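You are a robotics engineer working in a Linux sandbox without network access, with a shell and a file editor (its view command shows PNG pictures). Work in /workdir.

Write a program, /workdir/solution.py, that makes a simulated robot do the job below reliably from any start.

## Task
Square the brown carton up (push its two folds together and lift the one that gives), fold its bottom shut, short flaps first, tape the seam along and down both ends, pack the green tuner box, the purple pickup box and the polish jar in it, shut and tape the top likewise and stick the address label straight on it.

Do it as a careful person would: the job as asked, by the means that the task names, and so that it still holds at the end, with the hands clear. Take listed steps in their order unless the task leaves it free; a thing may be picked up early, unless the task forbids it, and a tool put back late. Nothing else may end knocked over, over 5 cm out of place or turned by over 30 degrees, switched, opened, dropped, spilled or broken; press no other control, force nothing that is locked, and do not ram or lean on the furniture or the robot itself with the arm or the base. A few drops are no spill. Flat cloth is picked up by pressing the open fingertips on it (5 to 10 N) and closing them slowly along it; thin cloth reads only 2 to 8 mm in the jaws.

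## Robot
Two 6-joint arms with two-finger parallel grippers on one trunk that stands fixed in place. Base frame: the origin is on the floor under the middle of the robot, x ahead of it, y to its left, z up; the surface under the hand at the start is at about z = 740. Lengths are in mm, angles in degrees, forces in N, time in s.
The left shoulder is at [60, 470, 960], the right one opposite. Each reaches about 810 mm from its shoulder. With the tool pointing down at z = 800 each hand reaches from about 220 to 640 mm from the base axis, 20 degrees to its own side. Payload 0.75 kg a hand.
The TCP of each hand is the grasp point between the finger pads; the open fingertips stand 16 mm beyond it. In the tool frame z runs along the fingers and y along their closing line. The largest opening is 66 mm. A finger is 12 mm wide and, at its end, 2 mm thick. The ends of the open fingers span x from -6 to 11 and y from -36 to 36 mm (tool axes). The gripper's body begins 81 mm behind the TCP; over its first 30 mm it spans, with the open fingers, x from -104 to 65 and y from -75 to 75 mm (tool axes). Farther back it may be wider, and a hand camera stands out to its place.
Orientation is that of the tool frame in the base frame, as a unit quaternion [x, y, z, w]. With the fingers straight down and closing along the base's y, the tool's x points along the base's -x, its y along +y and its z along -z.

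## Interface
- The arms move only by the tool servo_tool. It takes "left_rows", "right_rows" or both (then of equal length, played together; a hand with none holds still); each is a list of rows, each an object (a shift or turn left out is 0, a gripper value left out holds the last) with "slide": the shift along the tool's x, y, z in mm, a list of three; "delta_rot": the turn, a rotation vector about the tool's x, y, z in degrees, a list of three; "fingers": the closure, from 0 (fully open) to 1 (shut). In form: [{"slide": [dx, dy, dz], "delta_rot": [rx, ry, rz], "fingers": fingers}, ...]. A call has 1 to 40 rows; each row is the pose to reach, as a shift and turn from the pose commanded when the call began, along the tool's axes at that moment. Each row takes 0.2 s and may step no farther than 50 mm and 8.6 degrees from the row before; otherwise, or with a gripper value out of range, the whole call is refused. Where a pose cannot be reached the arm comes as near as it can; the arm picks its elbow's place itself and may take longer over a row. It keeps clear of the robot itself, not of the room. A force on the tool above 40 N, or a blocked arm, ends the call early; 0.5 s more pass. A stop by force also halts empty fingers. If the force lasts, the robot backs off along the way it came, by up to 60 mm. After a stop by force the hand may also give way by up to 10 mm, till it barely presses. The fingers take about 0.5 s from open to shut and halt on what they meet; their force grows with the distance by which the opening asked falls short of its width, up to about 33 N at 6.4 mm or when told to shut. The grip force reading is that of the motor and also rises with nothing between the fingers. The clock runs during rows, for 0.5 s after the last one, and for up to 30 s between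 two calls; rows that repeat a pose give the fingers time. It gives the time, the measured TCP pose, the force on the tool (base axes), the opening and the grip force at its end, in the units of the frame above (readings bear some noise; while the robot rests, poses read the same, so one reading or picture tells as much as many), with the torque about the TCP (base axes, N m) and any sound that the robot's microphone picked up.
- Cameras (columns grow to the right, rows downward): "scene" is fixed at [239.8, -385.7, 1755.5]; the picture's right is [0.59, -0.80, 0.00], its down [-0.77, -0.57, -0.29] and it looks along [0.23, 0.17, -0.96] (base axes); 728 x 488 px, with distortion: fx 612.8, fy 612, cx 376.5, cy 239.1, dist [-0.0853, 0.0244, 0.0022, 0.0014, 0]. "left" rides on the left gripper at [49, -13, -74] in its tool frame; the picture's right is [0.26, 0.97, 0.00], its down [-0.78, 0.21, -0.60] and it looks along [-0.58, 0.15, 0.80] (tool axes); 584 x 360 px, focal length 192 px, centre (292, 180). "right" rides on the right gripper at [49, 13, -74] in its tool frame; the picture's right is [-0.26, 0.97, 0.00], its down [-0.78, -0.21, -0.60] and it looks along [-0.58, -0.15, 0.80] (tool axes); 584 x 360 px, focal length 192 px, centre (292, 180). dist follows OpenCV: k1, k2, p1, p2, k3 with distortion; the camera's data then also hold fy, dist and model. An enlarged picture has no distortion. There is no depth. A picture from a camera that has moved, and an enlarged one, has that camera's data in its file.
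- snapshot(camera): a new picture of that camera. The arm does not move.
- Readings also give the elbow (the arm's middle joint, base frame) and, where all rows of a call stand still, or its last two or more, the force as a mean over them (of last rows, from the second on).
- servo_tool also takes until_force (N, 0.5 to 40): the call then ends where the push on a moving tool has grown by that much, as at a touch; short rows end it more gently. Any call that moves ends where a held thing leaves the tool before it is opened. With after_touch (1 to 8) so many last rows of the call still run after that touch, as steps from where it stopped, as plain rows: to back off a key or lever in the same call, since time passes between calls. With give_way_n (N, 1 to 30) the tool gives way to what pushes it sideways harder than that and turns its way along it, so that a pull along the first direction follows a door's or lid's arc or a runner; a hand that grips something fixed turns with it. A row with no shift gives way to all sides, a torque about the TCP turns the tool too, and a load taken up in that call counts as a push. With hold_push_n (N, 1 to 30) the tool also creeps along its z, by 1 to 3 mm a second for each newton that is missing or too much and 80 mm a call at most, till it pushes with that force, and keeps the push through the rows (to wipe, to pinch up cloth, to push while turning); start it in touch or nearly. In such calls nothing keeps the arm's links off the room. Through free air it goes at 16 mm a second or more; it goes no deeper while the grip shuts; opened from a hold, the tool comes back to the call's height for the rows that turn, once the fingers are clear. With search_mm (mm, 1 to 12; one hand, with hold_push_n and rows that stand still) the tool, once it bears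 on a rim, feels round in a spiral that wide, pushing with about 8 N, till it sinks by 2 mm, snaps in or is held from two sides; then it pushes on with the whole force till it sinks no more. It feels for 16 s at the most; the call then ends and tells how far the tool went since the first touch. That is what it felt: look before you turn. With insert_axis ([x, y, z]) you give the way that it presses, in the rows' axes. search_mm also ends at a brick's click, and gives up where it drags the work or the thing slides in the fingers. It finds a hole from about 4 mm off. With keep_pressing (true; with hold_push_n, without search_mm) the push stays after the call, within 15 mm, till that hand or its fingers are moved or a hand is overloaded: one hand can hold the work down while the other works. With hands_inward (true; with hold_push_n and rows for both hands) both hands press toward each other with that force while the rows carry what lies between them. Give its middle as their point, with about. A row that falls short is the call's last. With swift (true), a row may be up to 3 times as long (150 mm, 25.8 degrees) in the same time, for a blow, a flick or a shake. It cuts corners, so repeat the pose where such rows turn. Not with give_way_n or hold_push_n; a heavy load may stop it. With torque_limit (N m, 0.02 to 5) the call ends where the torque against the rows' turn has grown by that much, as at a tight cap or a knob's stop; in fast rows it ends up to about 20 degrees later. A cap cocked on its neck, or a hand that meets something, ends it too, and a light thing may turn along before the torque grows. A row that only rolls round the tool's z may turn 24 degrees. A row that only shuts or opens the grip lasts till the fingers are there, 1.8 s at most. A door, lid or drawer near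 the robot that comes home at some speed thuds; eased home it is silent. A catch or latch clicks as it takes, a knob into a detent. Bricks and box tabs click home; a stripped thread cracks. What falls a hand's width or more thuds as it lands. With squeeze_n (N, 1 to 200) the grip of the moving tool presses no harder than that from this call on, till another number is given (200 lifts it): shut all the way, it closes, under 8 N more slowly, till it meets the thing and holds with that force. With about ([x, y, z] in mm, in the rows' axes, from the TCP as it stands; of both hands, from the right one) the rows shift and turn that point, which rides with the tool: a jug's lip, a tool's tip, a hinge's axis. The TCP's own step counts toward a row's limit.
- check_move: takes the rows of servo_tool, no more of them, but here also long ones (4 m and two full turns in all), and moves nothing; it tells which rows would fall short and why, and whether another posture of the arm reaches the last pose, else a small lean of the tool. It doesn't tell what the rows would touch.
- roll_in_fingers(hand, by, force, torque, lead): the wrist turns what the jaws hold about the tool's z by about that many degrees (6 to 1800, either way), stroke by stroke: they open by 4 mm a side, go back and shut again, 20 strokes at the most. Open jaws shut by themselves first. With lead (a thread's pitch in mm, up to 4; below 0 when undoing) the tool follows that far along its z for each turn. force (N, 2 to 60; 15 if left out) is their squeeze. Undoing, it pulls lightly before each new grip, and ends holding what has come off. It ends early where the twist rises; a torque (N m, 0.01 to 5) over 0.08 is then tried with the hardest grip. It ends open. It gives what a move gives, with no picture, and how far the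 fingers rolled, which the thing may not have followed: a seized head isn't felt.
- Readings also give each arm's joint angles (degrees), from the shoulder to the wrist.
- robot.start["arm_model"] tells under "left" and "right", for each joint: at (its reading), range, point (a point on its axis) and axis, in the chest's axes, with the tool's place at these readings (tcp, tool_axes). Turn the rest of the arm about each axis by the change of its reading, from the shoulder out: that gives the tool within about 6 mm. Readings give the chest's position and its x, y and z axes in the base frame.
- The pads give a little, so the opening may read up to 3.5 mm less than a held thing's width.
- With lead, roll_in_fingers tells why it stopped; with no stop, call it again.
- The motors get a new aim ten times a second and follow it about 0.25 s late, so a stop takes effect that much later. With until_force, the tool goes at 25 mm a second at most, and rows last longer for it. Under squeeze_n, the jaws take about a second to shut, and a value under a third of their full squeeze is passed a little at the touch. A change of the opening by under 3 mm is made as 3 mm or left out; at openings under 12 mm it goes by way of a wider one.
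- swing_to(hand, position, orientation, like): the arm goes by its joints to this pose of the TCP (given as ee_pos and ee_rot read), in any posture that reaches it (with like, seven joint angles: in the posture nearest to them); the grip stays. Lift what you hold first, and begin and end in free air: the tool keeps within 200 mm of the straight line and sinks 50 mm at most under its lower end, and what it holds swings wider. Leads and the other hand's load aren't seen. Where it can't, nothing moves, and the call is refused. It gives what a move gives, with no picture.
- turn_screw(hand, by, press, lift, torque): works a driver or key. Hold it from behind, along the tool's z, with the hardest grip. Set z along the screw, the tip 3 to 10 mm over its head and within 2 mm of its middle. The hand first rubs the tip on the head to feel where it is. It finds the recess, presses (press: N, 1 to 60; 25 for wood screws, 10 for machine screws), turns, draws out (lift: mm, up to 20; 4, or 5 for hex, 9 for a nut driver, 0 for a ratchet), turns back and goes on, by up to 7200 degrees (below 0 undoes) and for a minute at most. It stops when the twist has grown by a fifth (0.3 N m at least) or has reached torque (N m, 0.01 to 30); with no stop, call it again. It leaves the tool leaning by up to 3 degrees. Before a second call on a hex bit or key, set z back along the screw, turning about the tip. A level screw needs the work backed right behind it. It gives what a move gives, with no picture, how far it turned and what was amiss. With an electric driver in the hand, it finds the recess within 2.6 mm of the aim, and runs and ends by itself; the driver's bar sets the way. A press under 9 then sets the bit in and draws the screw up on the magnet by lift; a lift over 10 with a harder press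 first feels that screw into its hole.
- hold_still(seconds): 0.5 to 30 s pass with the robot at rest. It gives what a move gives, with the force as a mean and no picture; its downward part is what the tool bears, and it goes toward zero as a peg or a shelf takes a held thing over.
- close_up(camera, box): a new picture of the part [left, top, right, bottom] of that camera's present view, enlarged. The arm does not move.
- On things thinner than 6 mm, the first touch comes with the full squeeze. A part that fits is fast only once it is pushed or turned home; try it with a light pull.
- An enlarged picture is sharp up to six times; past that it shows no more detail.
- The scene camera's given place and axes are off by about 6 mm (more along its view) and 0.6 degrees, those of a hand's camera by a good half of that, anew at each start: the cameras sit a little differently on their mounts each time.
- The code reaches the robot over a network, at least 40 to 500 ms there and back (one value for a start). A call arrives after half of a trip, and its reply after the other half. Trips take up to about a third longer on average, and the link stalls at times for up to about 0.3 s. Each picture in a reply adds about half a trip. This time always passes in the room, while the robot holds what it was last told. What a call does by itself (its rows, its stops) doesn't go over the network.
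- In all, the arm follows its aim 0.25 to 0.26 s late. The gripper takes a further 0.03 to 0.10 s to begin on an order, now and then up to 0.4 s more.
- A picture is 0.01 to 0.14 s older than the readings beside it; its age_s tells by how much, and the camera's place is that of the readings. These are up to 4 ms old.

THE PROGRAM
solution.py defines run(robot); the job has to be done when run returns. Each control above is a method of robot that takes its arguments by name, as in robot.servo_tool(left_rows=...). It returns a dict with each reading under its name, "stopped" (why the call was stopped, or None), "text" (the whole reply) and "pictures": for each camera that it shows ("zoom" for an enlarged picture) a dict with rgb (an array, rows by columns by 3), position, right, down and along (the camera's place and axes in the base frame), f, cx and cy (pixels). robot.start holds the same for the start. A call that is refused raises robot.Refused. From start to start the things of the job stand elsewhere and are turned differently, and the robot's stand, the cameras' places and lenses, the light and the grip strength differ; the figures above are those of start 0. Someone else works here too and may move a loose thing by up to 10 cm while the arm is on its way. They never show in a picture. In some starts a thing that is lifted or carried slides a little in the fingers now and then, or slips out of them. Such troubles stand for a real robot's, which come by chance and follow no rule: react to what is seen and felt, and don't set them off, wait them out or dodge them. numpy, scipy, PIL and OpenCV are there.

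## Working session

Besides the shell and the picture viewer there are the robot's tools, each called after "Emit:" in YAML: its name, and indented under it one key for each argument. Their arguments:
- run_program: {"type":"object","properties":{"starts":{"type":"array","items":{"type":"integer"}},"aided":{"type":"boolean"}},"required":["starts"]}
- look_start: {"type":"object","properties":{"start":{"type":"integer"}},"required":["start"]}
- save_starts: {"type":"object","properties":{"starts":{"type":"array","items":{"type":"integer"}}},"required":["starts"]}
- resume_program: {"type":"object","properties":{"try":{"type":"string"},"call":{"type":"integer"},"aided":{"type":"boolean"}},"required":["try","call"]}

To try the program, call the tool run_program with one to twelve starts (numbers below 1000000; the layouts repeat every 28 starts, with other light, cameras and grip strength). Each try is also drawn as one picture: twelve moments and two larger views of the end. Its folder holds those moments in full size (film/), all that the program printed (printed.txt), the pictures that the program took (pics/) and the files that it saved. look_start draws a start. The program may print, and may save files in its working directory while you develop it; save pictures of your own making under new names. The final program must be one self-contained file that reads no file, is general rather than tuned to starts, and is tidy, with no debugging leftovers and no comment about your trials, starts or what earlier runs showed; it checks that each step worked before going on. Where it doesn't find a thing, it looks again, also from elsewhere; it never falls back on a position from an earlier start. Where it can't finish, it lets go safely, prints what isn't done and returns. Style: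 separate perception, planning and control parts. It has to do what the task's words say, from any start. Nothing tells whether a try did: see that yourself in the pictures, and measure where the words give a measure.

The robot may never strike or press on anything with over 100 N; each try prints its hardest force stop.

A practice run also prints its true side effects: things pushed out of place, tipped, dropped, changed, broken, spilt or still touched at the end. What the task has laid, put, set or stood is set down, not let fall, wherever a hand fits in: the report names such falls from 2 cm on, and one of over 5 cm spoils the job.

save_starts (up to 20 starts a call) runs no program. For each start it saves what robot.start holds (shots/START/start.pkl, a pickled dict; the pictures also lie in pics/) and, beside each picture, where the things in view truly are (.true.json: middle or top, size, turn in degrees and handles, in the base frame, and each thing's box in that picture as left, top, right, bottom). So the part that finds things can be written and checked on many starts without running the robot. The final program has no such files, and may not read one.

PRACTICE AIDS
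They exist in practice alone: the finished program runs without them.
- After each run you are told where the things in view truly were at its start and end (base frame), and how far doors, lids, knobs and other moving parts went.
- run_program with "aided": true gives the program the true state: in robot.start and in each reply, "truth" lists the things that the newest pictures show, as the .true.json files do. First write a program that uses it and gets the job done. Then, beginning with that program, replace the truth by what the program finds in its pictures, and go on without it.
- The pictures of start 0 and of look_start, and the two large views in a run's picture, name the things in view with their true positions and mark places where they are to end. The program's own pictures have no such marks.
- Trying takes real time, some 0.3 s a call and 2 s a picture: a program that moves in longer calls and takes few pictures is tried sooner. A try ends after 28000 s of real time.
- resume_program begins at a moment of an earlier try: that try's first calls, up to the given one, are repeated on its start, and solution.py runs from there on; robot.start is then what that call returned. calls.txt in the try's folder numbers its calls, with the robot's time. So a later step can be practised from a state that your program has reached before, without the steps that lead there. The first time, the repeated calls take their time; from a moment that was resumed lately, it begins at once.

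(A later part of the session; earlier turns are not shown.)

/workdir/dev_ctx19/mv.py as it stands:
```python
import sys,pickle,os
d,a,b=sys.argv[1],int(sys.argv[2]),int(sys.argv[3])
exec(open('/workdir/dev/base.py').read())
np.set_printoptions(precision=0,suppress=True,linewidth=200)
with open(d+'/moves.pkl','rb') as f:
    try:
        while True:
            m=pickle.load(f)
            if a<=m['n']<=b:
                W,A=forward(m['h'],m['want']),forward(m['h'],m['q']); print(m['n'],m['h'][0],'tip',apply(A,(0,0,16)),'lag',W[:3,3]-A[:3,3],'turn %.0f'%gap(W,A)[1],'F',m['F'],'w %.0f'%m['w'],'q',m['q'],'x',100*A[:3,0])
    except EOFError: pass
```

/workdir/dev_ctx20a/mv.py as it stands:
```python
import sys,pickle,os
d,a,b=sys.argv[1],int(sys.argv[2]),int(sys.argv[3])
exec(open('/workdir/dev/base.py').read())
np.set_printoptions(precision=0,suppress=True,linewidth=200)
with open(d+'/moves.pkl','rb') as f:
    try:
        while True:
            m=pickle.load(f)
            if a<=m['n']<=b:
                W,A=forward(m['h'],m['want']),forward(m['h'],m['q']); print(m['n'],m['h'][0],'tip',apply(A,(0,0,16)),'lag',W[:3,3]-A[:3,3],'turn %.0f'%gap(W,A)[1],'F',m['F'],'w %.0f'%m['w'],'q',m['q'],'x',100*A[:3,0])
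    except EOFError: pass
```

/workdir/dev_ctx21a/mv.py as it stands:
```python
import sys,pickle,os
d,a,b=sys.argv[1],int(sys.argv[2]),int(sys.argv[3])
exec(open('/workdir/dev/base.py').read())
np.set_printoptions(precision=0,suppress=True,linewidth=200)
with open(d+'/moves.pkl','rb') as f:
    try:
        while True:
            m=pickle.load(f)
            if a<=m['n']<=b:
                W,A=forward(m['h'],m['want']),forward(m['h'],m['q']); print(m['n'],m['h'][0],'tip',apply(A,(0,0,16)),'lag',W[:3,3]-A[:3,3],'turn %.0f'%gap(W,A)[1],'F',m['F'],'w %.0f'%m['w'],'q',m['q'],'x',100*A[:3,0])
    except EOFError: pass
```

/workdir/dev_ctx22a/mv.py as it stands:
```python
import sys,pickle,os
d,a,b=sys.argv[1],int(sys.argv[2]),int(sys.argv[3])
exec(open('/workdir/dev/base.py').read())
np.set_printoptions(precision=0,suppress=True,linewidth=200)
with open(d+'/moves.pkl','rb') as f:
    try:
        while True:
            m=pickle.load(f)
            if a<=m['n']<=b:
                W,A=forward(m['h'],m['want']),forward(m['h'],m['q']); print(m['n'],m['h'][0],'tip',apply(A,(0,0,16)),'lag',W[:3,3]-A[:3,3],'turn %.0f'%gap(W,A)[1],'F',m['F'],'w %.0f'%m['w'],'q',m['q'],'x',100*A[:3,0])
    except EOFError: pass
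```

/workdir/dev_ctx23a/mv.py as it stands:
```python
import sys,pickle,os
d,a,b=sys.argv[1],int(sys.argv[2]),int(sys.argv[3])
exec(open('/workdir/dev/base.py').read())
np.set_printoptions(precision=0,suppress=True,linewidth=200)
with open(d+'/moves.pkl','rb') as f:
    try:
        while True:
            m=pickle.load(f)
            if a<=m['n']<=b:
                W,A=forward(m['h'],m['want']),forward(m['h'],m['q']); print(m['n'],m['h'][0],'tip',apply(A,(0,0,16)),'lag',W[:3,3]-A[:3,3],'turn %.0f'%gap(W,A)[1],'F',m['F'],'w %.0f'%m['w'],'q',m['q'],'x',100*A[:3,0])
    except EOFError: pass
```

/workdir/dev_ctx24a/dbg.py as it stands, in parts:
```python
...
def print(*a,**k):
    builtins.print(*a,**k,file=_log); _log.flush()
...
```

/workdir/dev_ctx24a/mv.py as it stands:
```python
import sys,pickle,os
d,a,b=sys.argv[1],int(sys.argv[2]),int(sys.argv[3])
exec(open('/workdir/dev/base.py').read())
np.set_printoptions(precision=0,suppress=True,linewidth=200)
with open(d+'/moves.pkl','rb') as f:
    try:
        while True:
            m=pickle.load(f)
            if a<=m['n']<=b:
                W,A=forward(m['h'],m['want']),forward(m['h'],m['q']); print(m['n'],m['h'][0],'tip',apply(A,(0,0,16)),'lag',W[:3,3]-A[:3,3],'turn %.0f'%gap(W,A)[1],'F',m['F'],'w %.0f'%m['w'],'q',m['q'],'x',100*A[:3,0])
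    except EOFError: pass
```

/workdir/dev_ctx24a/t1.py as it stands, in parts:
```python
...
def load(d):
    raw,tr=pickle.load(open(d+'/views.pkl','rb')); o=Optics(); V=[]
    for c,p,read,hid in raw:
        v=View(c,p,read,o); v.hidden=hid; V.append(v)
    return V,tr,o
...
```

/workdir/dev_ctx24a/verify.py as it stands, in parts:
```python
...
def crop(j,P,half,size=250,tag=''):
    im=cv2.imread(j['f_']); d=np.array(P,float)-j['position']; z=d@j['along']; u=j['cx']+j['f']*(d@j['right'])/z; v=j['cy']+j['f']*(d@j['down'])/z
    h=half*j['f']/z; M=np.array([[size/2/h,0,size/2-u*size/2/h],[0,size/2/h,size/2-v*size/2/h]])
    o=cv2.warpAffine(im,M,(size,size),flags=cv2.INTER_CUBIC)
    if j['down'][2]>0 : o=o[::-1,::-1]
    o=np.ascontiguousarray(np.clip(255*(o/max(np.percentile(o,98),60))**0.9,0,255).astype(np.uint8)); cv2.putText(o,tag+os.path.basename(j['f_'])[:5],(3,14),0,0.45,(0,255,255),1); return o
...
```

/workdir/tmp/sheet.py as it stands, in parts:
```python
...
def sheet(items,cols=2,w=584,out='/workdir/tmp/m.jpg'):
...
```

```bash
cd /workdir; sed -n '/stand_up done/,$p' runs/108_start283/log.txt | cut -c1-200; sed -n 380,520p dev/job.py
```

```text
     ~ stand_up done #178 t=352 cpu 1: C 340,-254,876 y-28.0 t90; wall 68; Tlrfb -,-,1,-
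plan find room to work (400 -200 30) 1.0
plan fold the back flap (90 45 180) 0.5
plan hold the short fla (-83 40 0 42 180) 0.1
plan fold the front fla (-97 -38 0 0) 0.4
plan press the back fla (-88 -68 180 -10) 0.9
plan fold the right fla (10 -15 0) 0.5
   see #183 0.93 409,-202,61,69,1,1,0,1 err 3,-7,-1,1
   see #190 0.85 395,-180,31,69,0,1,0,1 err 3,-3,0,-1
[pull_square] #193 t=386 | L 433,-85,999 lag 1,0,-1 F 13,-19,3 w 2 | R 479,-297,990 lag -1,2,-2 F 3,4,0 w 2
     ~  C 322,-239,877 y-59.0 t90; wall 89; Blrfb 0,-1,0,0; Tlrfb 0,0,1,0
[fold_right] #197 t=396 | R 434,-221,1040 lag 2,0,3 F 0,1,-7 w 56
     ~  C 316,-232,877 y-59.0 t90; wall 86; Blrfb 0,49,0,-1; Tlrfb -,0,1,0
plan hold the carton (-30 -45 180) 0.0
   see #202 0.91 397,-195,31,86,1,1,49,-1 err 2,-5,0,0
   follow #210 0.92 395,-195,31,86,1,1,49,-1 err 3,-5,0,0
   press l 1,-2,2 8
   ease 1,-2,2 8
[fold_left] #217 t=428 | L 426,-85,925 lag 1,-2,2 F -4,4,7 w 40
     ~  C 319,-240,876 y-58.0 t89; wall 87; Blrfb 105,49,0,0
   ease 2,-2,8 4
   follow #225 0.44 395,-195,31,86,100,1,49,-1 err 11,-4,0,-2
   press r 1,2,1 7
   follow #230 0.88 396,-198,31,88,100,1,100,-1 err 2,-5,0,0
[pin_right] #230 t=441 | R 402,-288,919 lag 1,2,1 F 2,1,10 w 0
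     ~  C 316,-236,876 y-59.0 t90; wall 88; Blrfb 115,102,0,-1; Tlrfb 1,0,-,0
   ease 1,-2,8 3
   follow #239 0.86 394,-200,35,89,100,1,100,-1 err 3,-4,-3,1
   ease -1,-3,0 4
[bend_back] #241 t=458 | L 408,-89,935 lag 3,-1,3 F -5,14,5 w 6
   follow #246 0.42 394,-200,35,89,92,0,92,50 err 10,-6,1,0
[take_over] #248 t=467 | R 478,-249,968 lag 1,-1,-1 F 14,0,-1 w 3
[hand_over] #249 t=472 | L 334,-41,1022 lag 2,-1,2 F 1,2,-6 w 26 | R 475,-252,964 lag 1,0,-1 F 12,1,0 w 3
     ~  C 307,-247,875 y-56.0 t86; wall 90; Blrfb 87,86,0,47; Tlrfb 1,0,2,-
   see #254 0.51 0.44 0.57 387,-198,38,87,92,-4,92,52 err 6,0,5,-4
   press r -6,2,-14 16
   press r -1,2,-15 16
   follow #265 0.84 393,-197,33,90,90,-4,90,90 err 1,-7,-1,1
   press l 13,4,-14 22
[fold_long] #268 t=498 | L 332,-132,949 lag 13,4,-14 F -2,-8,31 w 47
     ~  C 323,-234,876 y-58.0 t91; wall 89; Blrfb 88,88,68,67; Tlrfb 1,0,-,16
   press l 11,3,6 19
     ~ close_flaps done #274 t=504 cpu 10: C 298,-238,872 y-73.0 t87; wall 87; Blrfb 89,89,90,4; Tlrfb -2,-,3,5
   see #286 0.00 0.00 0.00 0.00 0.00 0.00 0.00 0.00 0.13 393,-197,33,90,90,90,90,90 err -80,118,-38,1
FAILED tape #286 Trouble('the carton is not to be seen') see_carton:1957 < see:2816 < tape:2535 < run:2786
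     ~ end C 443,-398,1104 y-22.0 t89; wall 89; Blrfb 87,86,46,25; Tlrfb -1,1,0,5
[end] #287 t=520 | L 337,-115,886 lag 8,-12,48 F 0,1,2 w 48 | R 298,-293,1200 lag -2,-1,4 F 2,0,-6 w 2
                continue
            F, corner = self.carton.base, self.carton.values[3]
            lean = -(grasp[1] + 88.5) / np.tan(np.radians(corner)) * F[:3, 1]
            before, astride = (shifted(tipping_pose(F, W, 0, grasp, back), lean) for back in (60, 0))
            rig.move(hand, shifted(before, 60 * Z), before, astride, mm=12)
            rig.grip(hand, 1)
            if self.holds(hand, CARD):
                rig.move(hand, tipping_pose(F, W, 0, grasp), mm=6)
                rig.play({hand: [tipping_pose(F, W, a, grasp) for a in np.arange(2.5, 91, 2.5)]})
                self.things['carton'] = Carton((*spot[:2], spot[2] + 6, 82, 0, 0, 0, 0), Carton.BOTTOM_UP)
            rig.grip(hand, 0.3)
            rig.move(hand, *([before] if self.carton.z == Carton.LYING else path[-2:]), mm=12)
            self.watch(hand)
            skewed = [Carton((*spot[:2], spot[2] + 90 - a, a, 0, 0, 0, 0), Carton.BOTTOM_UP) for a in (54, 68)]
            self.see_carton(others=skewed + [lying(blend(F, W, k), 80) for k in (0, 1)])
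            if self.carton.z == Carton.BOTTOM_UP:
                return
        raise Trouble('the carton could not be stood up')

    def take_flap(self, hand, side, plan, start=FROM_ABOVE):
        """A hand comes from start and pinches an upright flap; plan gives the grasp and poses that are to follow. Gives the grasp."""
        rig = self.rig

        def on_it(away):
            H, angle = self.carton.hinge(side), self.carton.flap(side)
            return shifted(flap_pose(H, grasp, angle, angle), H[:3, :3] @ rot(X, -angle) @ (away * start))

        for _ in range(TRIES):
            grasp, then = plan()
            self.travel(hand, on_it(1), 0.3, then)
            if not self.see_carton():
                continue
            rig.move(hand, on_it(0.7), on_it(0), mm=12)
            rig.grip(hand, 1)
            if self.holds(hand, CARD):
                self.busy.append(hand)
                return grasp
            rig.grip(hand, 0.3)
            rig.move(hand, on_it(1))
        raise Trouble('the %s flap could not be taken' % side)

    def leave_flap(self, hand, way=FROM_ABOVE):
        self.rig.grip(hand, 0.3, push={hand: 0 * Z})
        self.rig.move(hand, shifted(self.rig.goal(hand), way))
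        self.busy.remove(hand)

    def take_right(self, spot, blocks=()):
        """The right hand takes the right flap and slides the carton by it to a spot, where it can fold it; gives the grasp."""
        there = standing(spot, self.carton.z)

        def moved():
            carton = Carton((*spot, *self.carton.values[3:]), self.carton.z)
            carton.values[:2] += 0.7 * (there.hinge('back') - carton.hinge('back'))[:2, 3]
            return carton

        def plan():
            grasp = best(SHORT_GRASPS, lambda g: short_fold_cost(there, g, self.blocks('carton') + list(blocks))
                         + strain('right', [flap_pose(c.hinge('right'), g, 0, 0, height=z) for c, z in ((self.carton, 135), (moved(), 62))]),
                         'fold the right flap', 8)
            return grasp, [flap_pose(c.hinge('right'), grasp, a, a) for c, a in ((moved(), 0), (there, 48))]

        self.watch('left')
        grasp = self.take_flap('right', 'right', plan)
        self.rig.move('right', *(flap_pose(c.hinge('right'), grasp, 0, 0) for c in (self.carton, moved())), mm=6, deg=2)
        self.things['carton'] = moved()
        return grasp

    def spread(self, hand, side, grasp):
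        """Bends a pinched long flap outward."""
        self.turn_flap(hand, self.carton.hinge(side), grasp, spreading(self.carton.flap(side)))
        self.carton.values[4 + SIDES.index(side)] = 0

    def open_flap(self, side):
        """Takes the lean out of a long flap."""
        hand, other = HANDS if side == 'back' else HANDS[::-1]
        if other not in self.busy:
            self.watch(other)
        self.spread(hand, side, self.take_flap(hand, side, lambda: plan_spreading(hand, self.carton, side, self.blocks('carton'))))
        self.leave_flap(hand)

    def pull_square(self, there, grasp, right):
        """The left hand takes the back flap and, against the right one, pulls the corners square."""
        path = back_flap_path(there, grasp)
        self.take_flap('left', 'back', lambda: (grasp, path))
        pull = 3 * there.frame[:3, 0] * (there.z == Carton.BOTTOM_UP)
        self.rig.both(path[0], flap_pose(there.hinge('right'), right, 0, 0), mm=5, deg=2, push={'left': pull, 'right': -pull}, loose=True)
        self.carton.values[:4] = there.values[:4]

    def move_to_work(self):
        for _ in range(TRIES):
            spot = plan_work(self.carton.z, self.blocks('carton'), self.carton.values[:2])
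            shift, turn = gap(self.carton.base, place(*spot))
            if shift < 10 and turn < 4:
                return
            self.take_right(spot)
            self.leave_flap('right')
            if self.see_carton():
                return

    def turn_flap(self, hand, H, grasp, rows, **options):
        """Takes a hand on a flap through rows of flap angle, hand's turn, opening and height; with no opening it pinches."""
        return self.rig.play({hand: [flap_pose(H, grasp, *row) for row in rows]},
                             {hand: [1.0 if row[2] <= CARD else 1 - row[2] / 66 for row in rows]}, loose=True, **options)

    def fold_right(self, grasp):
        """Bends the pinched right flap in, and pushes it on so far that it stays bent."""
        H = self.carton.hinge('right')
        self.turn_flap('right', H, grasp, [(a, a, CARD, 62) for a in np.linspace(0, 48, 9)] + fold_stages(48, SHORT_FOLD), push={'right': 0 * Z})
        self.rig.move('right', *(shifted(flap_pose(H, grasp, 90, 0, 56, 58), z * Z) for z in (0, 115)), mm=20)
        self.busy.remove('right')
        self.carton.values[6] = 50

    def press_down(self, hand, T, force, most, aside=0 * Z):
        """Takes a hand down to a pose against the flaps' spring, pushing as hard as it takes, and then also aside."""
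        rig, arm, more = self.rig, self.rig.arm[hand], 0.0
        rig.move(hand, T, mm=7, push=-force * Z, loose=True)
        while arm.lag[2] < -3.5 and force + more < most:
            more = min(more + 1 - arm.lag[2] / 5, most - force)
            rig.move(hand, T, push=more * aside - (force + more) * Z, loose=True)

    def ease_off(self, hand):
        """Lessens a hand's push where a flap has given way under it."""
        arm = self.rig.arm[hand]
        if arm.lag[2] > 5:
            self.rig.move(hand, arm.goal, push=min(arm.push[2] + arm.lag[2] / 2.5, -3) * Z)

    def pin_right(self, pin):
        """The right hand holds the right flap down, which also keeps the corners square."""
        self.ease_off('left')
        path = pin_path(self.carton, pin)
        self.travel('right', shifted(path[0], 25 * Z), 1, path)
        self.busy.append('right')
        self.follow_carton()
        path = pin_path(self.carton, pin)
        self.rig.move('right', *path[:2], mm=15, push=0 * Z)
        self.press_down('right', path[2], 7, 20)
        self.carton.values[6] = 100
        if self.follow_carton() < 0.4:
            raise Trouble('the short flaps are not down')

    def fold_left(self, grasp):
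```

```bash
cd /workdir; ls runs/108_start269/pics | tail -24 | tr '\n' ' '; python3 dev/mv.py runs/108_start269 283 292; grep -l "LOST tape" runs/10[0-8]*/log.txt; grep -H -B1 -A3 "LOST tape" runs/105*/log.txt | cut -c6-170 | head -40; python3 - <<'E'
import pickle
from PIL import Image
import glob
fs=sorted(glob.glob('runs/108_start269/pics/*right.png'))[-9:-1]
S=Image.new('RGB',(1752,720))
for i,f in enumerate(fs[:6]): S.paste(Image.open(f).convert('RGB'),((i%3)*584,(i//3)*360))
S.save('tmp/m.jpg',quality=88); print(fs)
E
cat runs/108_start269/pics/$(ls runs/108_start269/pics | grep right.json | tail -1) | head -c 600
```

```text
321_scene.json 321_scene.png 323_right.json 323_right.png 325_right.json 325_right.png 327_right.json 327_right.png 328_scene.json 328_scene.png 330_right.json 330_right.png 331_scene.json 331_scene.png 333_right.json 333_right.png 334_scene.json 334_scene.png 336_right.json 336_right.png 337_scene.json 337_scene.png 338_scene.json 338_scene.png 283 r tip [ 268.   49. 1045.] lag [ 1. -0. -6.] turn 1 F [  1. -22.  -8.] w 22 q [ 88.  40.  52. -62.  92.  42.] x [-37. -74. -56.]
284 r tip [ 282.   26. 1159.] lag [ 0. -1. -1.] turn 1 F [  0.   0. -11.] w 22 q [ 86.  36.  35. -61.  99.  26.] x [-38. -71. -59.]
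285 l tip [ 412. -130.  986.] lag [2. 0. 1.] turn 0 F [-3.  1. -6.] w 0 q [ 46.  54.  34.  55.  64. -71.] x [ 12.  49. -86.]
288 r tip [ 517. -606.  990.] lag [-1.  0. -0.] turn 0 F [ 3. -1. -4.] w 66 q [-17.  24.  67.   0.  89. 156.] x [99. 13.  1.]
289 r tip [ 414. -590. 1012.] lag [ 0.  1. -5.] turn 1 F [11. -3.  3.] w 66 q [-19. -11. 111.   1.  60.  -3.] x [-90.  27. -35.]
runs/105_start227/log.txt
runs/107_start237/log.txt
runs/108_start269/log.txt
runs/108_start290/log.txt
105_start227/log.txt-   locate #578 tape gun False -78,96,-69
105_start227/log.txt:  LOST tape gun 577,-611,1006
105_start227/log.txt-FAILED tape #580 Trouble('no way to reach the tape gun') best:1097 < best:2757 < plan_gun:1452 < pick_gun:2281 < return_gun:2315
105_start227/log.txt-     ~ end C 516,-165,792 y-48.0 t90; wall 87; Blrfb -,89,90,90; Tlrfb 90,90,90,89
105_start227/log.txt-[end] #581 t=1044 | L 439,-116,914 lag 3,2,-10 F -1,1,0 w 0 | R 489,-527,1040 lag 1,0,2 F 15,0,5 w 66
['runs/108_start269/pics/298_right.png', 'runs/108_start269/pics/317_right.png', 'runs/108_start269/pics/320_right.png', 'runs/108_start269/pics/323_right.png', 'runs/108_start269/pics/325_right.png', 'runs/108_start269/pics/327_right.png', 'runs/108_start269/pics/330_right.png', 'runs/108_start269/pics/333_right.png']
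{"position": [288.0, -569.2, 1239.7], "right": [0.6309, 0.7738, 0.057], "down": [0.5424, -0.4924, 0.6806], "along": [0.5547, -0.3984, -0.7305], "f": 191.8, "cx": 292.0, "cy": 180.0, "age_s": 0.045}
```

View /workdir/tmp/m.jpg

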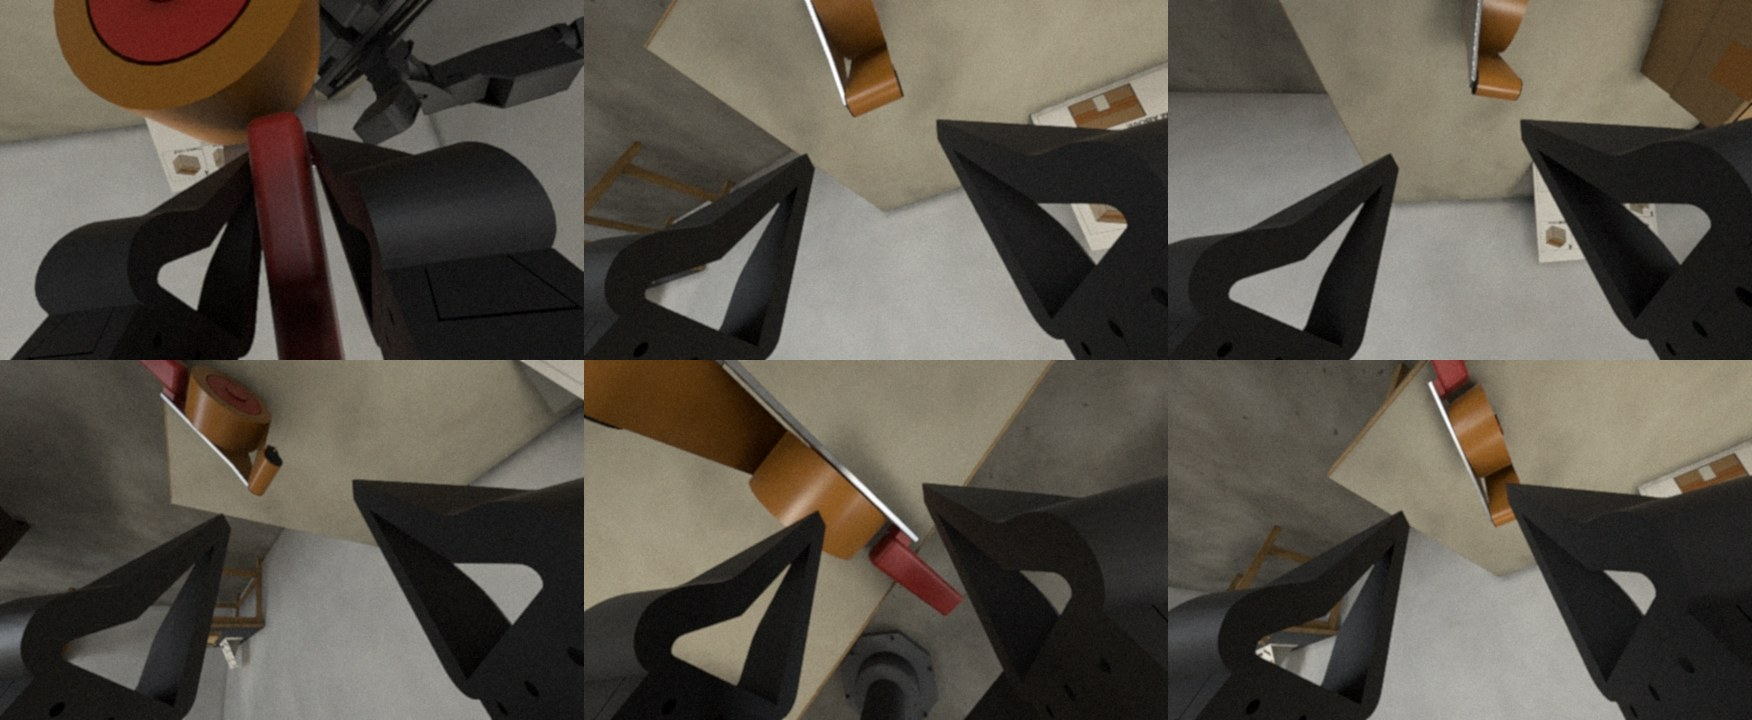

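```bash
cd /workdir; grep -H "left the tool" runs/09*/log.txt runs/10[0-8]*/log.txt | grep -E "gun" | sed -E 's/stopped in row/r/; s/\(right hand\).*one </ /; s/runs\///; s/\/log.txt: */ /' | cut -c1-120; sed -n '/^HANDLE\|^ROLL\|^NOSE\|^STRIP/p' dev/shape.py; sed -n '/^class Thing/,/^class Item/p;/^def search(/,/^def fit_carton/p' dev/find.py
```

```text
105_start227 !569 r 40   travel carry return_gun lay_tape
105_start232 !287 r 15   travel carry return_gun lay_tape
105_start237 !299 r 19   travel carry return_gun lay_tape
105_start239 !641 r 5   travel carry return_gun lay_tape
107_start227 !329 r 8   _d2 lift pick_gun
107_start237 !291 r 8   _d2 travel carry return_gun
107_start239 !391 r 8   _d2 lift pick_gun
107_start239 !402 r 9   _d2 lift pick_gun
107_start255 !327 r 7   _d2 lift pick_gun
108_start269 !287 r 3   travel carry return_gun lay_tape
108_start290 !317 r 8   carry return_gun
HANDLE = cuboid((129, 18, 29), (-125, -24, 0))
ROLL = cylinder(52.5, -23, 25, 24) + (0, 1.5, 0)
ROLLER = vec(105.0, -63.5, 0)
NOSE = vec(118.0, -56, -29)
STRIP = np.array([(x, y, z) for x, y in ((47, 23), (46, 22), (95, -70), (94, -71)) for z in (-23, 25)], float)
class Thing:
    """A thing on a level surface: its solids by colour, patches that give it away from above, and how it may be turned.

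    A patch is (colour, height, size, middle); values are x, y and the turn of the thing's frame.
    """

    def __init__(self, name, solids, patches, turns, boxes):
        self.name, self.solids, self.patches, self.turns, self.boxes = name, solids, patches, turns, boxes
        self.values, self.z, self.stance = None, TABLE, pose()

    @property
    def frame(self):
        return place(*self.values, self.z) @ self.stance

    @property
    def blocks(self):
        return [standing_block(self.frame @ foot, size) for size, foot in self.boxes]

    def parts(self, values):
        return {colour: [apply(place(*values, self.z), s) for s in solids] for colour, solids in self.solids.items()}


class Item(Thing):
def search(views, thing, middle, reach, cell=4.0):
    """Where, within reach of the middle, the views best show the thing's patches; and how well, up to 1."""
    half = int(np.ceil(max(np.hypot(*(np.abs(m) + np.divide(s, 2))) for _, _, s, m in thing.patches) / cell)) + 5
    xs, ys = (c + cell * np.arange(-half - int(r / cell), half + int(r / cell) + 1) for c, r in zip(middle, np.broadcast_to(reach, 2)))
    grid = np.dstack(np.meshgrid(xs, ys, indexing='ij'))
    maps = []
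    for colour, height, _, _ in thing.patches:
        points = np.dstack([grid, np.full(grid.shape[:2], thing.z + height)])
        total, weight = np.zeros((2, *grid.shape[:2]), np.float32)
        for view in views:
            px = view.project(points)
            seen = sample(view.hidden, px, 1) == 0
            total += seen * (2 * sample(view.score(colour), px) - 1)
            weight += seen
        maps.append(total / (weight + 0.05))
    local, found = cell * np.dstack(np.meshgrid(*[np.arange(-half, half + 1)] * 2, indexing='ij')), []
    for turn in thing.turns:
        match = 0
        for evidence, (_, _, size, centre) in zip(maps, thing.patches):
            out = (np.abs(local @ rz(turn)[:2, :2] - centre) - np.divide(size, 2)).max(2)
            inside, ring = out < 0, (out > 2) & (out < 18)
            match = match + cv2.matchTemplate(evidence, (inside / inside.sum() - ring / ring.sum()).astype(np.float32), cv2.TM_CCORR)
        i, j = np.unravel_index(np.argmax(match), match.shape)
        found.append((float(match[i, j]) / 2 / len(maps), xs[i + half], ys[j + half], turn))
    quality, *values = max(found)
    return np.array(values, float), quality


def locate(views, thing, middle, reach):
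    """Finds a thing near the middle and notes its place; tells whether it did."""
    values, quality = search(views, thing, middle, reach)
    if quality < 0.22:
        return False
    model = Model(thing.parts, values, (20, 20, 20 if len(thing.turns) > 1 else 0.01), views)
    fit([model], (12, 8, 5, 4, 3, 3))
    if model.agreement < 0.4 or model.seen < 15:
        return False
    thing.values = model.values
    return True


def locate_leaflet(views, leaflet, middle, reach):
    """The leaflet's foot shows its distance and its turn; where it stands along that line is told by its outline."""
    foot, _ = search(views, leaflet, middle, reach)
    models = [Model(leaflet.parts, foot + along * direction(foot[2] + 90), (30, 40, 10), views) for along in (-160, -80, 0, 80, 160)]
    for model in models:
        fit([model], (20, 14, 9, 6, 4, 3))
    model = max(models, key=lambda m: m.seen)
    leaflet.values = model.values if model.seen > 40 else None


def shown_area(views, thing):
    """How much of a thing's outline, in mm², the views show to have its colour, less what they show not to."""
    total = 0.0
    for view in views:
        scale = np.linalg.norm(view.pose()[:3, 3] - thing.frame[:3, 3]) / view.f[0]
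        for colour, solids in thing.parts(thing.values).items():
            total += scale ** 2 * (2 * view.score(colour) - 1)[(view.cover(solids) > 0) & (view.hidden == 0)].sum()
    return total


def locate_fallen(views, box):
    """Finds on which of its faces a box has come to lie, and where."""
    flat, middle, found = ITEMS[box.name], box.values[:2], [(-np.inf, (box.size,), box.values)]
    for stance in ((flat,), ((flat[0], flat[2], flat[1]),), (flat, True)):
        box.lay(*stance)
        if locate(views, box, middle, 60):
            found.append((shown_area(views, box), stance, box.values))
    _, stance, box.values = max(found, key=lambda f: f[0])
    box.lay(*stance)


def search_carton(views, guess, reach, turn):
    """The guess, shifted and turned so that it lies on brown in all the views."""
    shifts = lattice(*[np.arange(-reach, reach + 1, 12.0)] * 2, (0,))
    found = []
    for angle in np.arange(-turn, turn + 1, 7.0):
        carton = Carton(guess.values + np.eye(8)[2] * angle, guess.z)
        points = np.vstack([[0.8 * p + 0.2 * s.mean(0) for p in s[[0, 3, 5, 6]]] for s in carton.solids])
        match = 0
        for view in views:
            px = view.project(points + shifts[:, None])
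            match = match + np.where(sample(view.hidden, px, 1) > 0, 0.7, sample(view.score('brown'), px)).mean(1)
        for i in np.argsort(-match)[:3]:
            found.append(Carton(carton.values + np.append(shifts[i], np.zeros(5)), guess.z))
    return max(found, key=lambda c: shown_area(views, c))


def fit_carton(views, guess, flaps=3.0):
```

```bash
cd /workdir; for s in 227:569 232:287 237:299 239:641; do d=${s%:*}; n=${s#*:}; echo "== $d"; python3 dev/mv.py runs/105_start$d $((n-2)) $((n+3)) | cut -c1-150; grep -A4 "!$n" runs/105_start$d/log.txt | cut -c1-120 | tail -4; python3 - <<E
import json,glob,pickle
last=None
with open('runs/105_start$d/states.pkl','rb') as f:
    try:
        while True: last=pickle.load(f)
    except EOFError: pass
print(last['name'],last['truth'].get('red tape gun'))
E
done; grep -B3 -A8 '!291' runs/107_start237/log.txt | cut -c1-150; grep -A8 '!317' runs/108_start290/log.txt | cut -c1-150; python3 - <<'E'
from PIL import Image
import glob
S=Image.new('RGB',(1752,720)); k=0
for d in (227,232,237,239):
    fs=sorted(glob.glob('runs/105_start%d/pics/*scene.png'%d))
    S.paste(Image.open(fs[-1]).convert('RGB').crop((290,100,728,488)).resize((406,360)),(k*438,0))
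    fs=sorted(glob.glob('runs/105_start%d/pics/*right.png'%d))
    S.paste(Image.open(fs[-1]).convert('RGB').resize((438,270)),(k*438,365)); k+=1
S.crop((0,0,1752,640)).save('tmp/m.jpg',quality=88)
E
```

```text
== 227
567 r tip [ 335.  -55. 1067.] lag [-1.  3.  4.] turn 1 F [ -0.  -0. -11.] w 23 q [ 77.  10.  93. -61.  67.  43.] x [-26. -77. -58.]
568 l tip [ 439. -115.  906.] lag [ 3.  1. -2.] turn 0 F [-1.  1. -5.] w 0 q [ 45.  52.  54.  64.  47. -85.] x [  4.  50. -87.]
570 r tip [ 645. -625.  887.] lag [ -5.   2. -21.] turn 2 F [-12.   4.   3.] w 0 q [-22.  31.  87.  43.  30. 117.] x [72. 12. 69.]
572 r tip [ 639. -623.  867.] lag [ 1. -0. -2.] turn 0 F [ 2. -0.  4.] w 66 q [-22.  33.  87.  43.  30. 117.] x [74. 12. 66.]
    569 heard: thud
   locate #574 tape gun False -78,96,-69
   locate #575 tape gun False -78,96,-69
   locate #577 tape gun False -78,96,-69
close_flaps {'name': 'red tape gun', 'centre': [667.0, -597.0, 769.0], 'size': [307.0, 125.0, 58.0], 'yaw': 6.0, 'tilt': 0, 'foot_top_z': [740.0, 798.0], 'handles': [[576.0, -624.0, 769.0]], 'n': 467}
== 232
285 l tip [ 407. -112.  984.] lag [1. 3. 3.] turn 0 F [ 0. -2. -6.] w 0 q [ 46.  47.  48.  58.  60. -78.] x [ 12.  49. -87.]
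288 r tip [ 530. -553.  943.] lag [ 1. -0.  1.] turn 0 F [ 4. -1. -5.] w 66 q [-20.   4. 123.  81.  23.  77.] x [58. 17. 80.]
289 r tip [ 248.  -77. 1009.] lag [-0. -1. -3.] turn 1 F [-2. -7. -3.] w 66 q [65.  1. 97. -1. 62. -1.] x [-38. -86. -33.]
    287 heard: thud
   locate #291 tape gun False -97,30,-34
   locate #292 tape gun False -97,30,-34
   locate #294 tape gun False -97,30,-34
close_flaps {'name': 'red tape gun', 'centre': [514.0, -541.0, 769.0], 'size': [307.0, 125.0, 58.0], 'yaw': 10.0, 'tilt': 0, 'foot_top_z': [740.0, 798.0], 'handles': [[425.0, -574.0, 769.0]], 'n': 240}
== 237
297 l tip [ 407. -109.  988.] lag [ 2.  1. -2.] turn 0 F [-0.  1. -5.] w 0 q [ 48.  49.  39.  43.  65. -64.] x [ 14.  63. -77.]
300 r tip [ 534. -502.  938.] lag [ 0. -0. -0.] turn 0 F [ 3.  1. -4.] w 66 q [-12.   4. 123.  70.  20.  94.] x [63. 14. 76.]
302 r tip [ 229. -110. 1007.] lag [-2.  0. -1.] turn 1 F [ 0. -2.  1.] w 66 q [ 65.  -5. 106.  -1.  61.  -2.] x [-36. -87. -33.]
    299 heard: thud
   locate #304 tape gun False 40,56,22
   locate #305 tape gun False 40,56,22
   locate #307 tape gun False 40,56,22
close_flaps {'name': 'red tape gun', 'centre': [531.0, -486.0, 769.0], 'size': [307.0, 125.0, 58.0], 'yaw': 13.0, 'tilt': 0, 'foot_top_z': [740.0, 798.0], 'handles': [[444.0, -524.0, 769.0]], 'n': 160}
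== 239
639 l tip [ 441. -115.  904.] lag [ 2.  0. -0.] turn 0 F [-0.  2. -6.] w 0 q [ 45.  53.  52.  63.  49. -84.] x [  5.  50. -87.]
642 r tip [ 485. -686.  871.] lag [-0.  0. -0.] turn 0 F [ 2. -3. -5.] w 66 q [-38.  15. 126. 105.  27.  51.] x [61. -5. 79.]
643 r tip [ 264. -121. 1003.] lag [0. 1. 3.] turn 1 F [ 1. -0. -6.] w 66 q [ 60.  -4. 105.  -0.  61.  -2.] x [-44. -84. -32.]
    641 heard: thud
   locate #645 tape gun False 68,53,-34
   locate #646 tape gun False 68,53,-34
   locate #648 tape gun False 68,53,-34
close_flaps {'name': 'red tape gun', 'centre': [509.0, -677.0, 769.0], 'size': [307.0, 125.0, 58.0], 'yaw': -5.0, 'tilt': 0, 'foot_top_z': [740.0, 798.0], 'handles': [[414.0, -686.0, 769.0]], 'n': 550}
plan reach the tape gun 5 0.2
   HAND way #288 c -48,-8,-1 y68.0 t85 model t86 w 21.8 f 33.2 z 1339
   HAND way #290 c -47,-9,-2 y39.0 t53 model t55 w 21.8 f 33.2 z 1190
   !291 stopped in row 8 (right hand): the held thing left the tool; the commanded pose is now the measured one < _d2 travel carry return_gun
    291 heard: thud
   HAND way #292 c -56,-4,-117 y13.0 t0 model t5 w 0.0 f 25.6 z 880
  LOST tape gun 508,-504,880
   returned 11,1 [533.0, -475.0, 769.0] 13.0 0
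   see #302 0.93 385,-189,34,90,90,90,90,90 err 2,4,1,1
  TAPE True R 46,47,45,49,49,46,40,0,0 L 77,78,73,75,77,73,75,3,-2 T min 53
plan find room to work (400 -200 30) 1.0
   see #310 0.95 385,-190,34,90,90,90,90,90 err 2,4,1,1
   !317 stopped in row 8 (right hand): the held thing left the tool; the commanded pose is now the measured one < carry return_gun
  LOST tape gun 496,-514,814
   see #327 0.89 394,-195,32,92,90,90,90,91 err -3,1,0,0
  TAPE True R 52,47,48,46,48,50,51,13,1 L 77,76,76,75,73,73,69,-1,-1 T min 55
     ~ tape done #332 t=579 cpu 3: C 323,-245,876 y-58.0 t90; wall 91; Blrfb 90,90,90,90
plan turn the carton ov (2.49 (390 -140 12) ((394,-195,852 -1 0) (394,-192,852 -0.965 0) (394, 2.5
   see #337 0.78 393,-196,31,92,90,90,90,90 err -4,0,-1,0
   see #356 0.91 396,-137,13,90,2,1,1,1 err -1,6,-1,-2
     ~ turn_over done #357 t=643 cpu 6: C 482,-119,792 y-76.0 t90; wall 91; Blrfb 89,89,-,-
```

View /workdir/tmp/m.jpg

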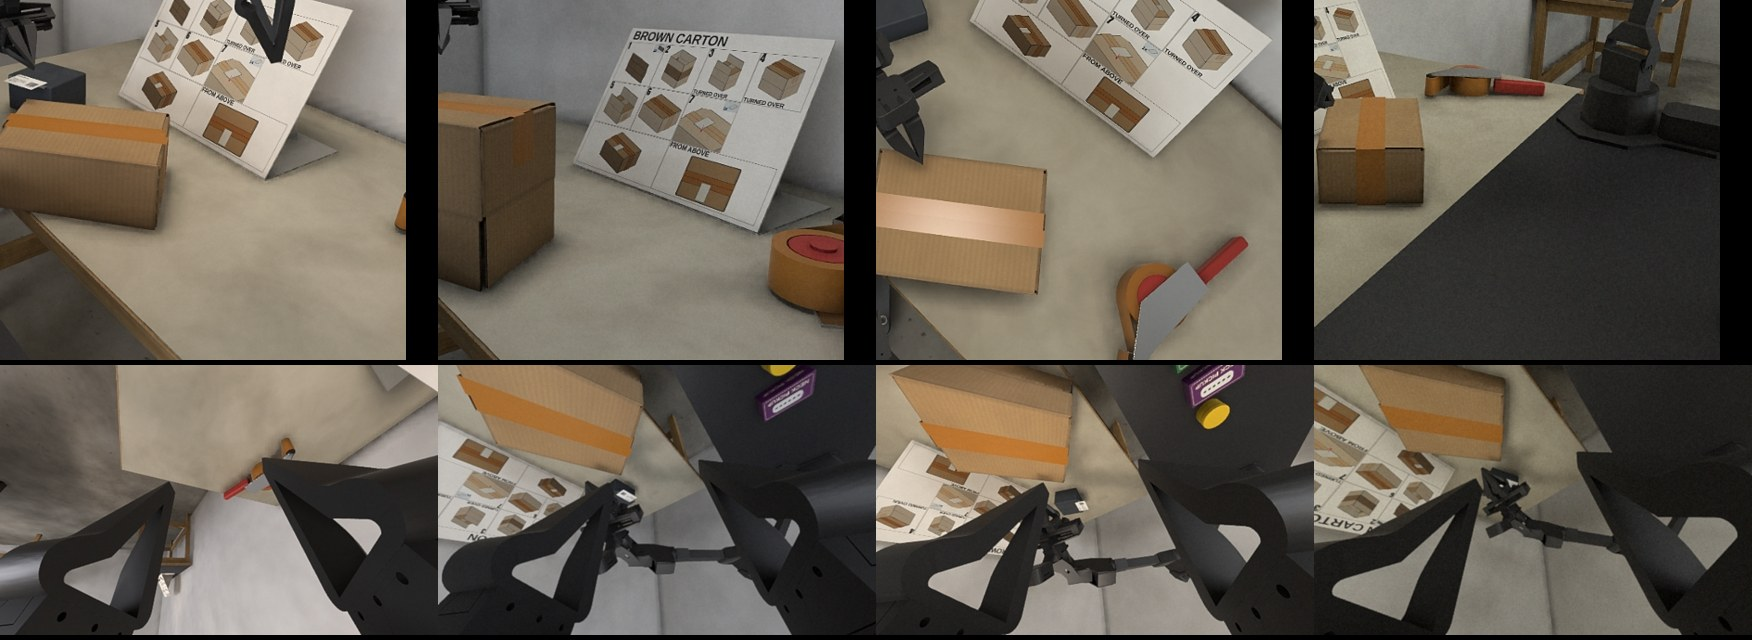

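```bash
cd /workdir; python3 dev/mv.py runs/108_start283 232 274 | cut -c1-110; echo; python3 dev/mv.py runs/107_start241 276 300 | cut -c1-110; sed -n '/hand_over\] #277/,/close_flaps done/p' runs/107_start241/log.txt | cut -c1-200;  python3 - <<'E'
exec(open('/workdir/tmp/sheet.py').read())
d='108_start283'
sheet([(d,244),(d,245),(d,246),(d,252),(d,253),(d,254),(d,263),(d,264),(d,265)],3,560)
E
```

```text
232 l tip [425. -85. 919.] lag [ 1. -2.  8.] turn 1 F [-0.  0.  4.] w 40 q [56. 37. 71.  5. 28. -6.] x [-37.  
233 l tip [420. -86. 922.] lag [ 0. -5.  8.] turn 2 F [-1.  7.  5.] w 23 q [ 63.  37.  71. -39.  32.  22.] x [
234 l tip [417. -89. 933.] lag [ 5. -2.  1.] turn 2 F [-5. 14.  9.] w 7 q [ 71.  42.  71. -77.  46.  38.] x [ 
235 l tip [422. -88. 931.] lag [-2. -4. -1.] turn 1 F [  6. -11.   0.] w 22 q [ 63.  37.  71. -41.  32.  21.] 
236 l tip [424. -87. 926.] lag [-1. -3.  0.] turn 1 F [-5.  7. -5.] w 22 q [56. 36. 70.  4. 29. -6.] x [-35.  
240 l tip [410. -88. 929.] lag [-0. -2.  5.] turn 1 F [-4. 13.  3.] w 22 q [ 66.  38.  70. -44.  37.  28.] x [
241 l tip [408. -89. 935.] lag [ 3. -1.  3.] turn 2 F [-5. 14.  5.] w 6 q [ 73.  44.  67. -74.  52.  37.] x [ 
242 r tip [ 426. -327.  995.] lag [ 3.  1. -1.] turn 0 F [-14.  -1.  -2.] w 0 q [  1.  20.  85.  41. 100.  58.
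243 r tip [ 494. -301.  982.] lag [ 1.  0. -2.] turn 0 F [-15.   1.   2.] w 43 q [ -4.  37.  79.  68. 102.   7
247 r tip [ 478. -250.  967.] lag [ 0. -1.  0.] turn 0 F [16.  0. -5.] w 43 q [ 2. 36. 84. 70. 96.  5.] x [-79
248 r tip [ 478. -249.  968.] lag [ 1. -1. -1.] turn 1 F [14.  0. -1.] w 3 q [ 3. 36. 84. 70. 96.  4.] x [-80.
249 l tip [ 334.  -41. 1022.] lag [ 2. -1.  2.] turn 0 F [ 1.  2. -6.] w 26 q [ 79.  24.  83. -70.  58.  34.] 
249 r tip [ 475. -252.  964.] lag [ 1.  0. -1.] turn 1 F [12.  1.  0.] w 3 q [ 2. 35. 86. 71. 96.  0.] x [-82.
251 l tip [ 242. -135. 1008.] lag [ 1. -1. -0.] turn 0 F [-5. 17. -2.] w 46 q [ 78.  31.  60. -17.  54.  28.] 
255 l tip [ 258. -180.  997.] lag [-0. -1. -1.] turn 0 F [-6. 24. -6.] w 46 q [ 79.  50.  28. -21.  69.  27.] 
256 l tip [ 257. -181.  996.] lag [0. 0. 0.] turn 1 F [-2.  7.  1.] w 3 q [ 79.  50.  28. -21.  69.  26.] x [-
257 r tip [ 453. -269.  949.] lag [ -6.   2. -14.] turn 5 F [-7. -2. 21.] w 48 q [  3.  36.  82.  59. 101.  64
258 r tip [ 453. -269.  949.] lag [ -6.   2. -14.] turn 5 F [-7. -3. 21.] w 48 q [  3.  36.  82.  59. 101.  64
259 r tip [ 453. -269.  949.] lag [ -6.   2. -14.] turn 5 F [-8. -2. 22.] w 48 q [  3.  36.  82.  59. 101.  64
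260 r tip [ 469. -260.  945.] lag [ -1.   2. -16.] turn 4 F [ 9. -4. 19.] w 34 q [ 3. 36. 81. 60. 97. 52.] x [
261 r tip [ 469. -260.  945.] lag [ -1.   2. -16.] turn 4 F [10. -4. 18.] w 33 q [ 3. 36. 81. 60. 97. 52.] x [
262 r tip [ 469. -260.  944.] lag [ -1.   2. -15.] turn 5 F [ 9. -4. 21.] w 33 q [ 3. 36. 81. 60. 97. 51.] x [
266 l tip [ 330. -133.  952.] lag [ 15.   5. -17.] turn 2 F [-5. -1. 26.] w 49 q [68. 37. 61. -7. 43. 14.] x [
267 l tip [ 331. -133.  951.] lag [ 15.   5. -16.] turn 2 F [-6. -4. 28.] w 48 q [67. 37. 61. -7. 43. 14.] x [
268 l tip [ 332. -132.  949.] lag [ 13.   4. -14.] turn 1 F [-2. -8. 31.] w 47 q [67. 37. 61. -8. 43. 13.] x [
270 l tip [ 332. -132.  948.] lag [ 13.   4. -13.] turn 1 F [-12.  15.  17.] w 47 q [67. 38. 61. -8. 43. 13.] 
271 r tip [ 471. -256.  949.] lag [ -3.  -1. -18.] turn 5 F [-2.  2.  2.] w 28 q [ 3. 36. 81. 62. 96. 52.] x [
272 r tip [ 482. -284. 1003.] lag [ 0. -3. -1.] turn 1 F [ 4.  7. -7.] w 6 q [  0.  35.  73.  61. 105.  64.] x
273 l tip [ 334. -131.  929.] lag [11.  3.  6.] turn 1 F [  3. -15.  21.] w 50 q [67. 39. 61. -8. 43. 14.] x [

276 r tip [ 464. -250.  969.] lag [ 1. -1. -2.] turn 1 F [ 7. -1.  3.] w 3 q [ 2. 28. 98. 75. 88.  0.] x [-81.
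277 l tip [ 356.  -21. 1018.] lag [ 0. -2.  2.] turn 1 F [ 1.  1. -7.] w 26 q [ 74.  18.  95. -75.  44.  35.] 
277 r tip [ 461. -250.  966.] lag [ 2. -2. -3.] turn 1 F [ 7. -0.  8.] w 3 q [  1.  28. 100.  77.  88.  -5.] x
279 l tip [ 248.  -99. 1009.] lag [ 1.  0. -0.] turn 0 F [-5. 15. -5.] w 46 q [74. 23. 74. -9. 46. 14.] x [-34
283 l tip [ 269. -168.  999.] lag [ 1. -1. -3.] turn 0 F [-6. 24. -7.] w 46 q [ 75.  41.  45. -12.  58.  22.] 
284 l tip [ 269. -168. 1000.] lag [ 0. -1. -3.] turn 0 F [-7. 24. -2.] w 2 q [ 75.  41.  44. -12.  58.  21.] x
285 r tip [ 430. -264.  936.] lag [ 1.  1. -2.] turn 2 F [-9. -1. 15.] w 47 q [ 2. 30. 96. 62. 92. 63.] x [ 8.
286 r tip [ 430. -264.  936.] lag [ 1.  1. -2.] turn 2 F [-9. -2. 15.] w 47 q [ 2. 30. 96. 62. 92. 63.] x [ 8.
287 r tip [ 451. -256.  932.] lag [ 2. -1. -3.] turn 0 F [12.  0. 10.] w 0 q [ 3. 30. 95. 64. 87. 52.] x [-11.
288 r tip [ 451. -256.  932.] lag [ 2. -0. -3.] turn 1 F [12.  0.  9.] w 0 q [ 3. 30. 95. 64. 87. 52.] x [-11.
292 l tip [ 326. -130.  957.] lag [ 12.   5. -22.] turn 3 F [-2. -6. 29.] w 49 q [68. 35. 64. -8. 42. 16.] x [
293 l tip [ 326. -130.  957.] lag [ 13.   5. -21.] turn 3 F [  0. -10.  31.] w 49 q [68. 35. 64. -8. 42. 16.] 
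295 r tip [ 453. -260.  931.] lag [ 1.  4. -2.] turn 1 F [ 6. -0.  2.] w 0 q [ 2. 30. 96. 64. 87. 52.] x [-11.
297 r tip [ 453. -259.  937.] lag [ 0.  2. -6.] turn 1 F [ 0. -1. -5.] w 0 q [ 2. 30. 95. 65. 88. 52.] x [-12.
298 r tip [ 461. -288. 1010.] lag [ 1.  0. -8.] turn 1 F [-1.  1. -7.] w 0 q [-1. 25. 88. 63. 96. 62.] x [-12.
299 l tip [ 321. -126.  950.] lag [ 5. -3.  6.] turn 1 F [  4. -14.  11.] w 49 q [68. 35. 65. -8. 42. 16.] x [
[hand_over] #277 t=483 | L 356,-21,1018 lag 0,-2,2 F 1,1,-7 w 26 | R 461,-250,966 lag 2,-2,-3 F 7,0,8 w 3
     ~  C 319,-238,881 y-56.0 t90; wall 87; Blrfb 86,89,-1,56
   see #282 0.42 0.63 0.73 388,-195,33,92,92,1,92,49 err -6,-3,-1,4
   press r 1,1,-2 13
   press r 2,0,-3 13
   follow #291 0.53 388,-195,33,92,90,1,90,90 err -7,-2,-1,4
   !294 stopped in row 1 (left hand): the force on the tool passed its limit at 40 N (the readings are from after the stop); the commanded pose is now the measured one < _d2 press_down
   press l 0,0,0 -0
[fold_long] #295 t=505 | L 326,-130,957 lag 0,0,0 F -2,3,1 w 49
     ~  C 321,-240,876 y-57.0 t90; wall 90; Blrfb 90,90,63,90; Tlrfb 0,0,-,2
   press l 5,-3,6 19
     ~ close_flaps done #300 t=510 cpu 19: C 330,-228,877 y-61.0 t90; wall 88; Blrfb 88,88,53,52; Tlrfb 0,0,-1,-
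```

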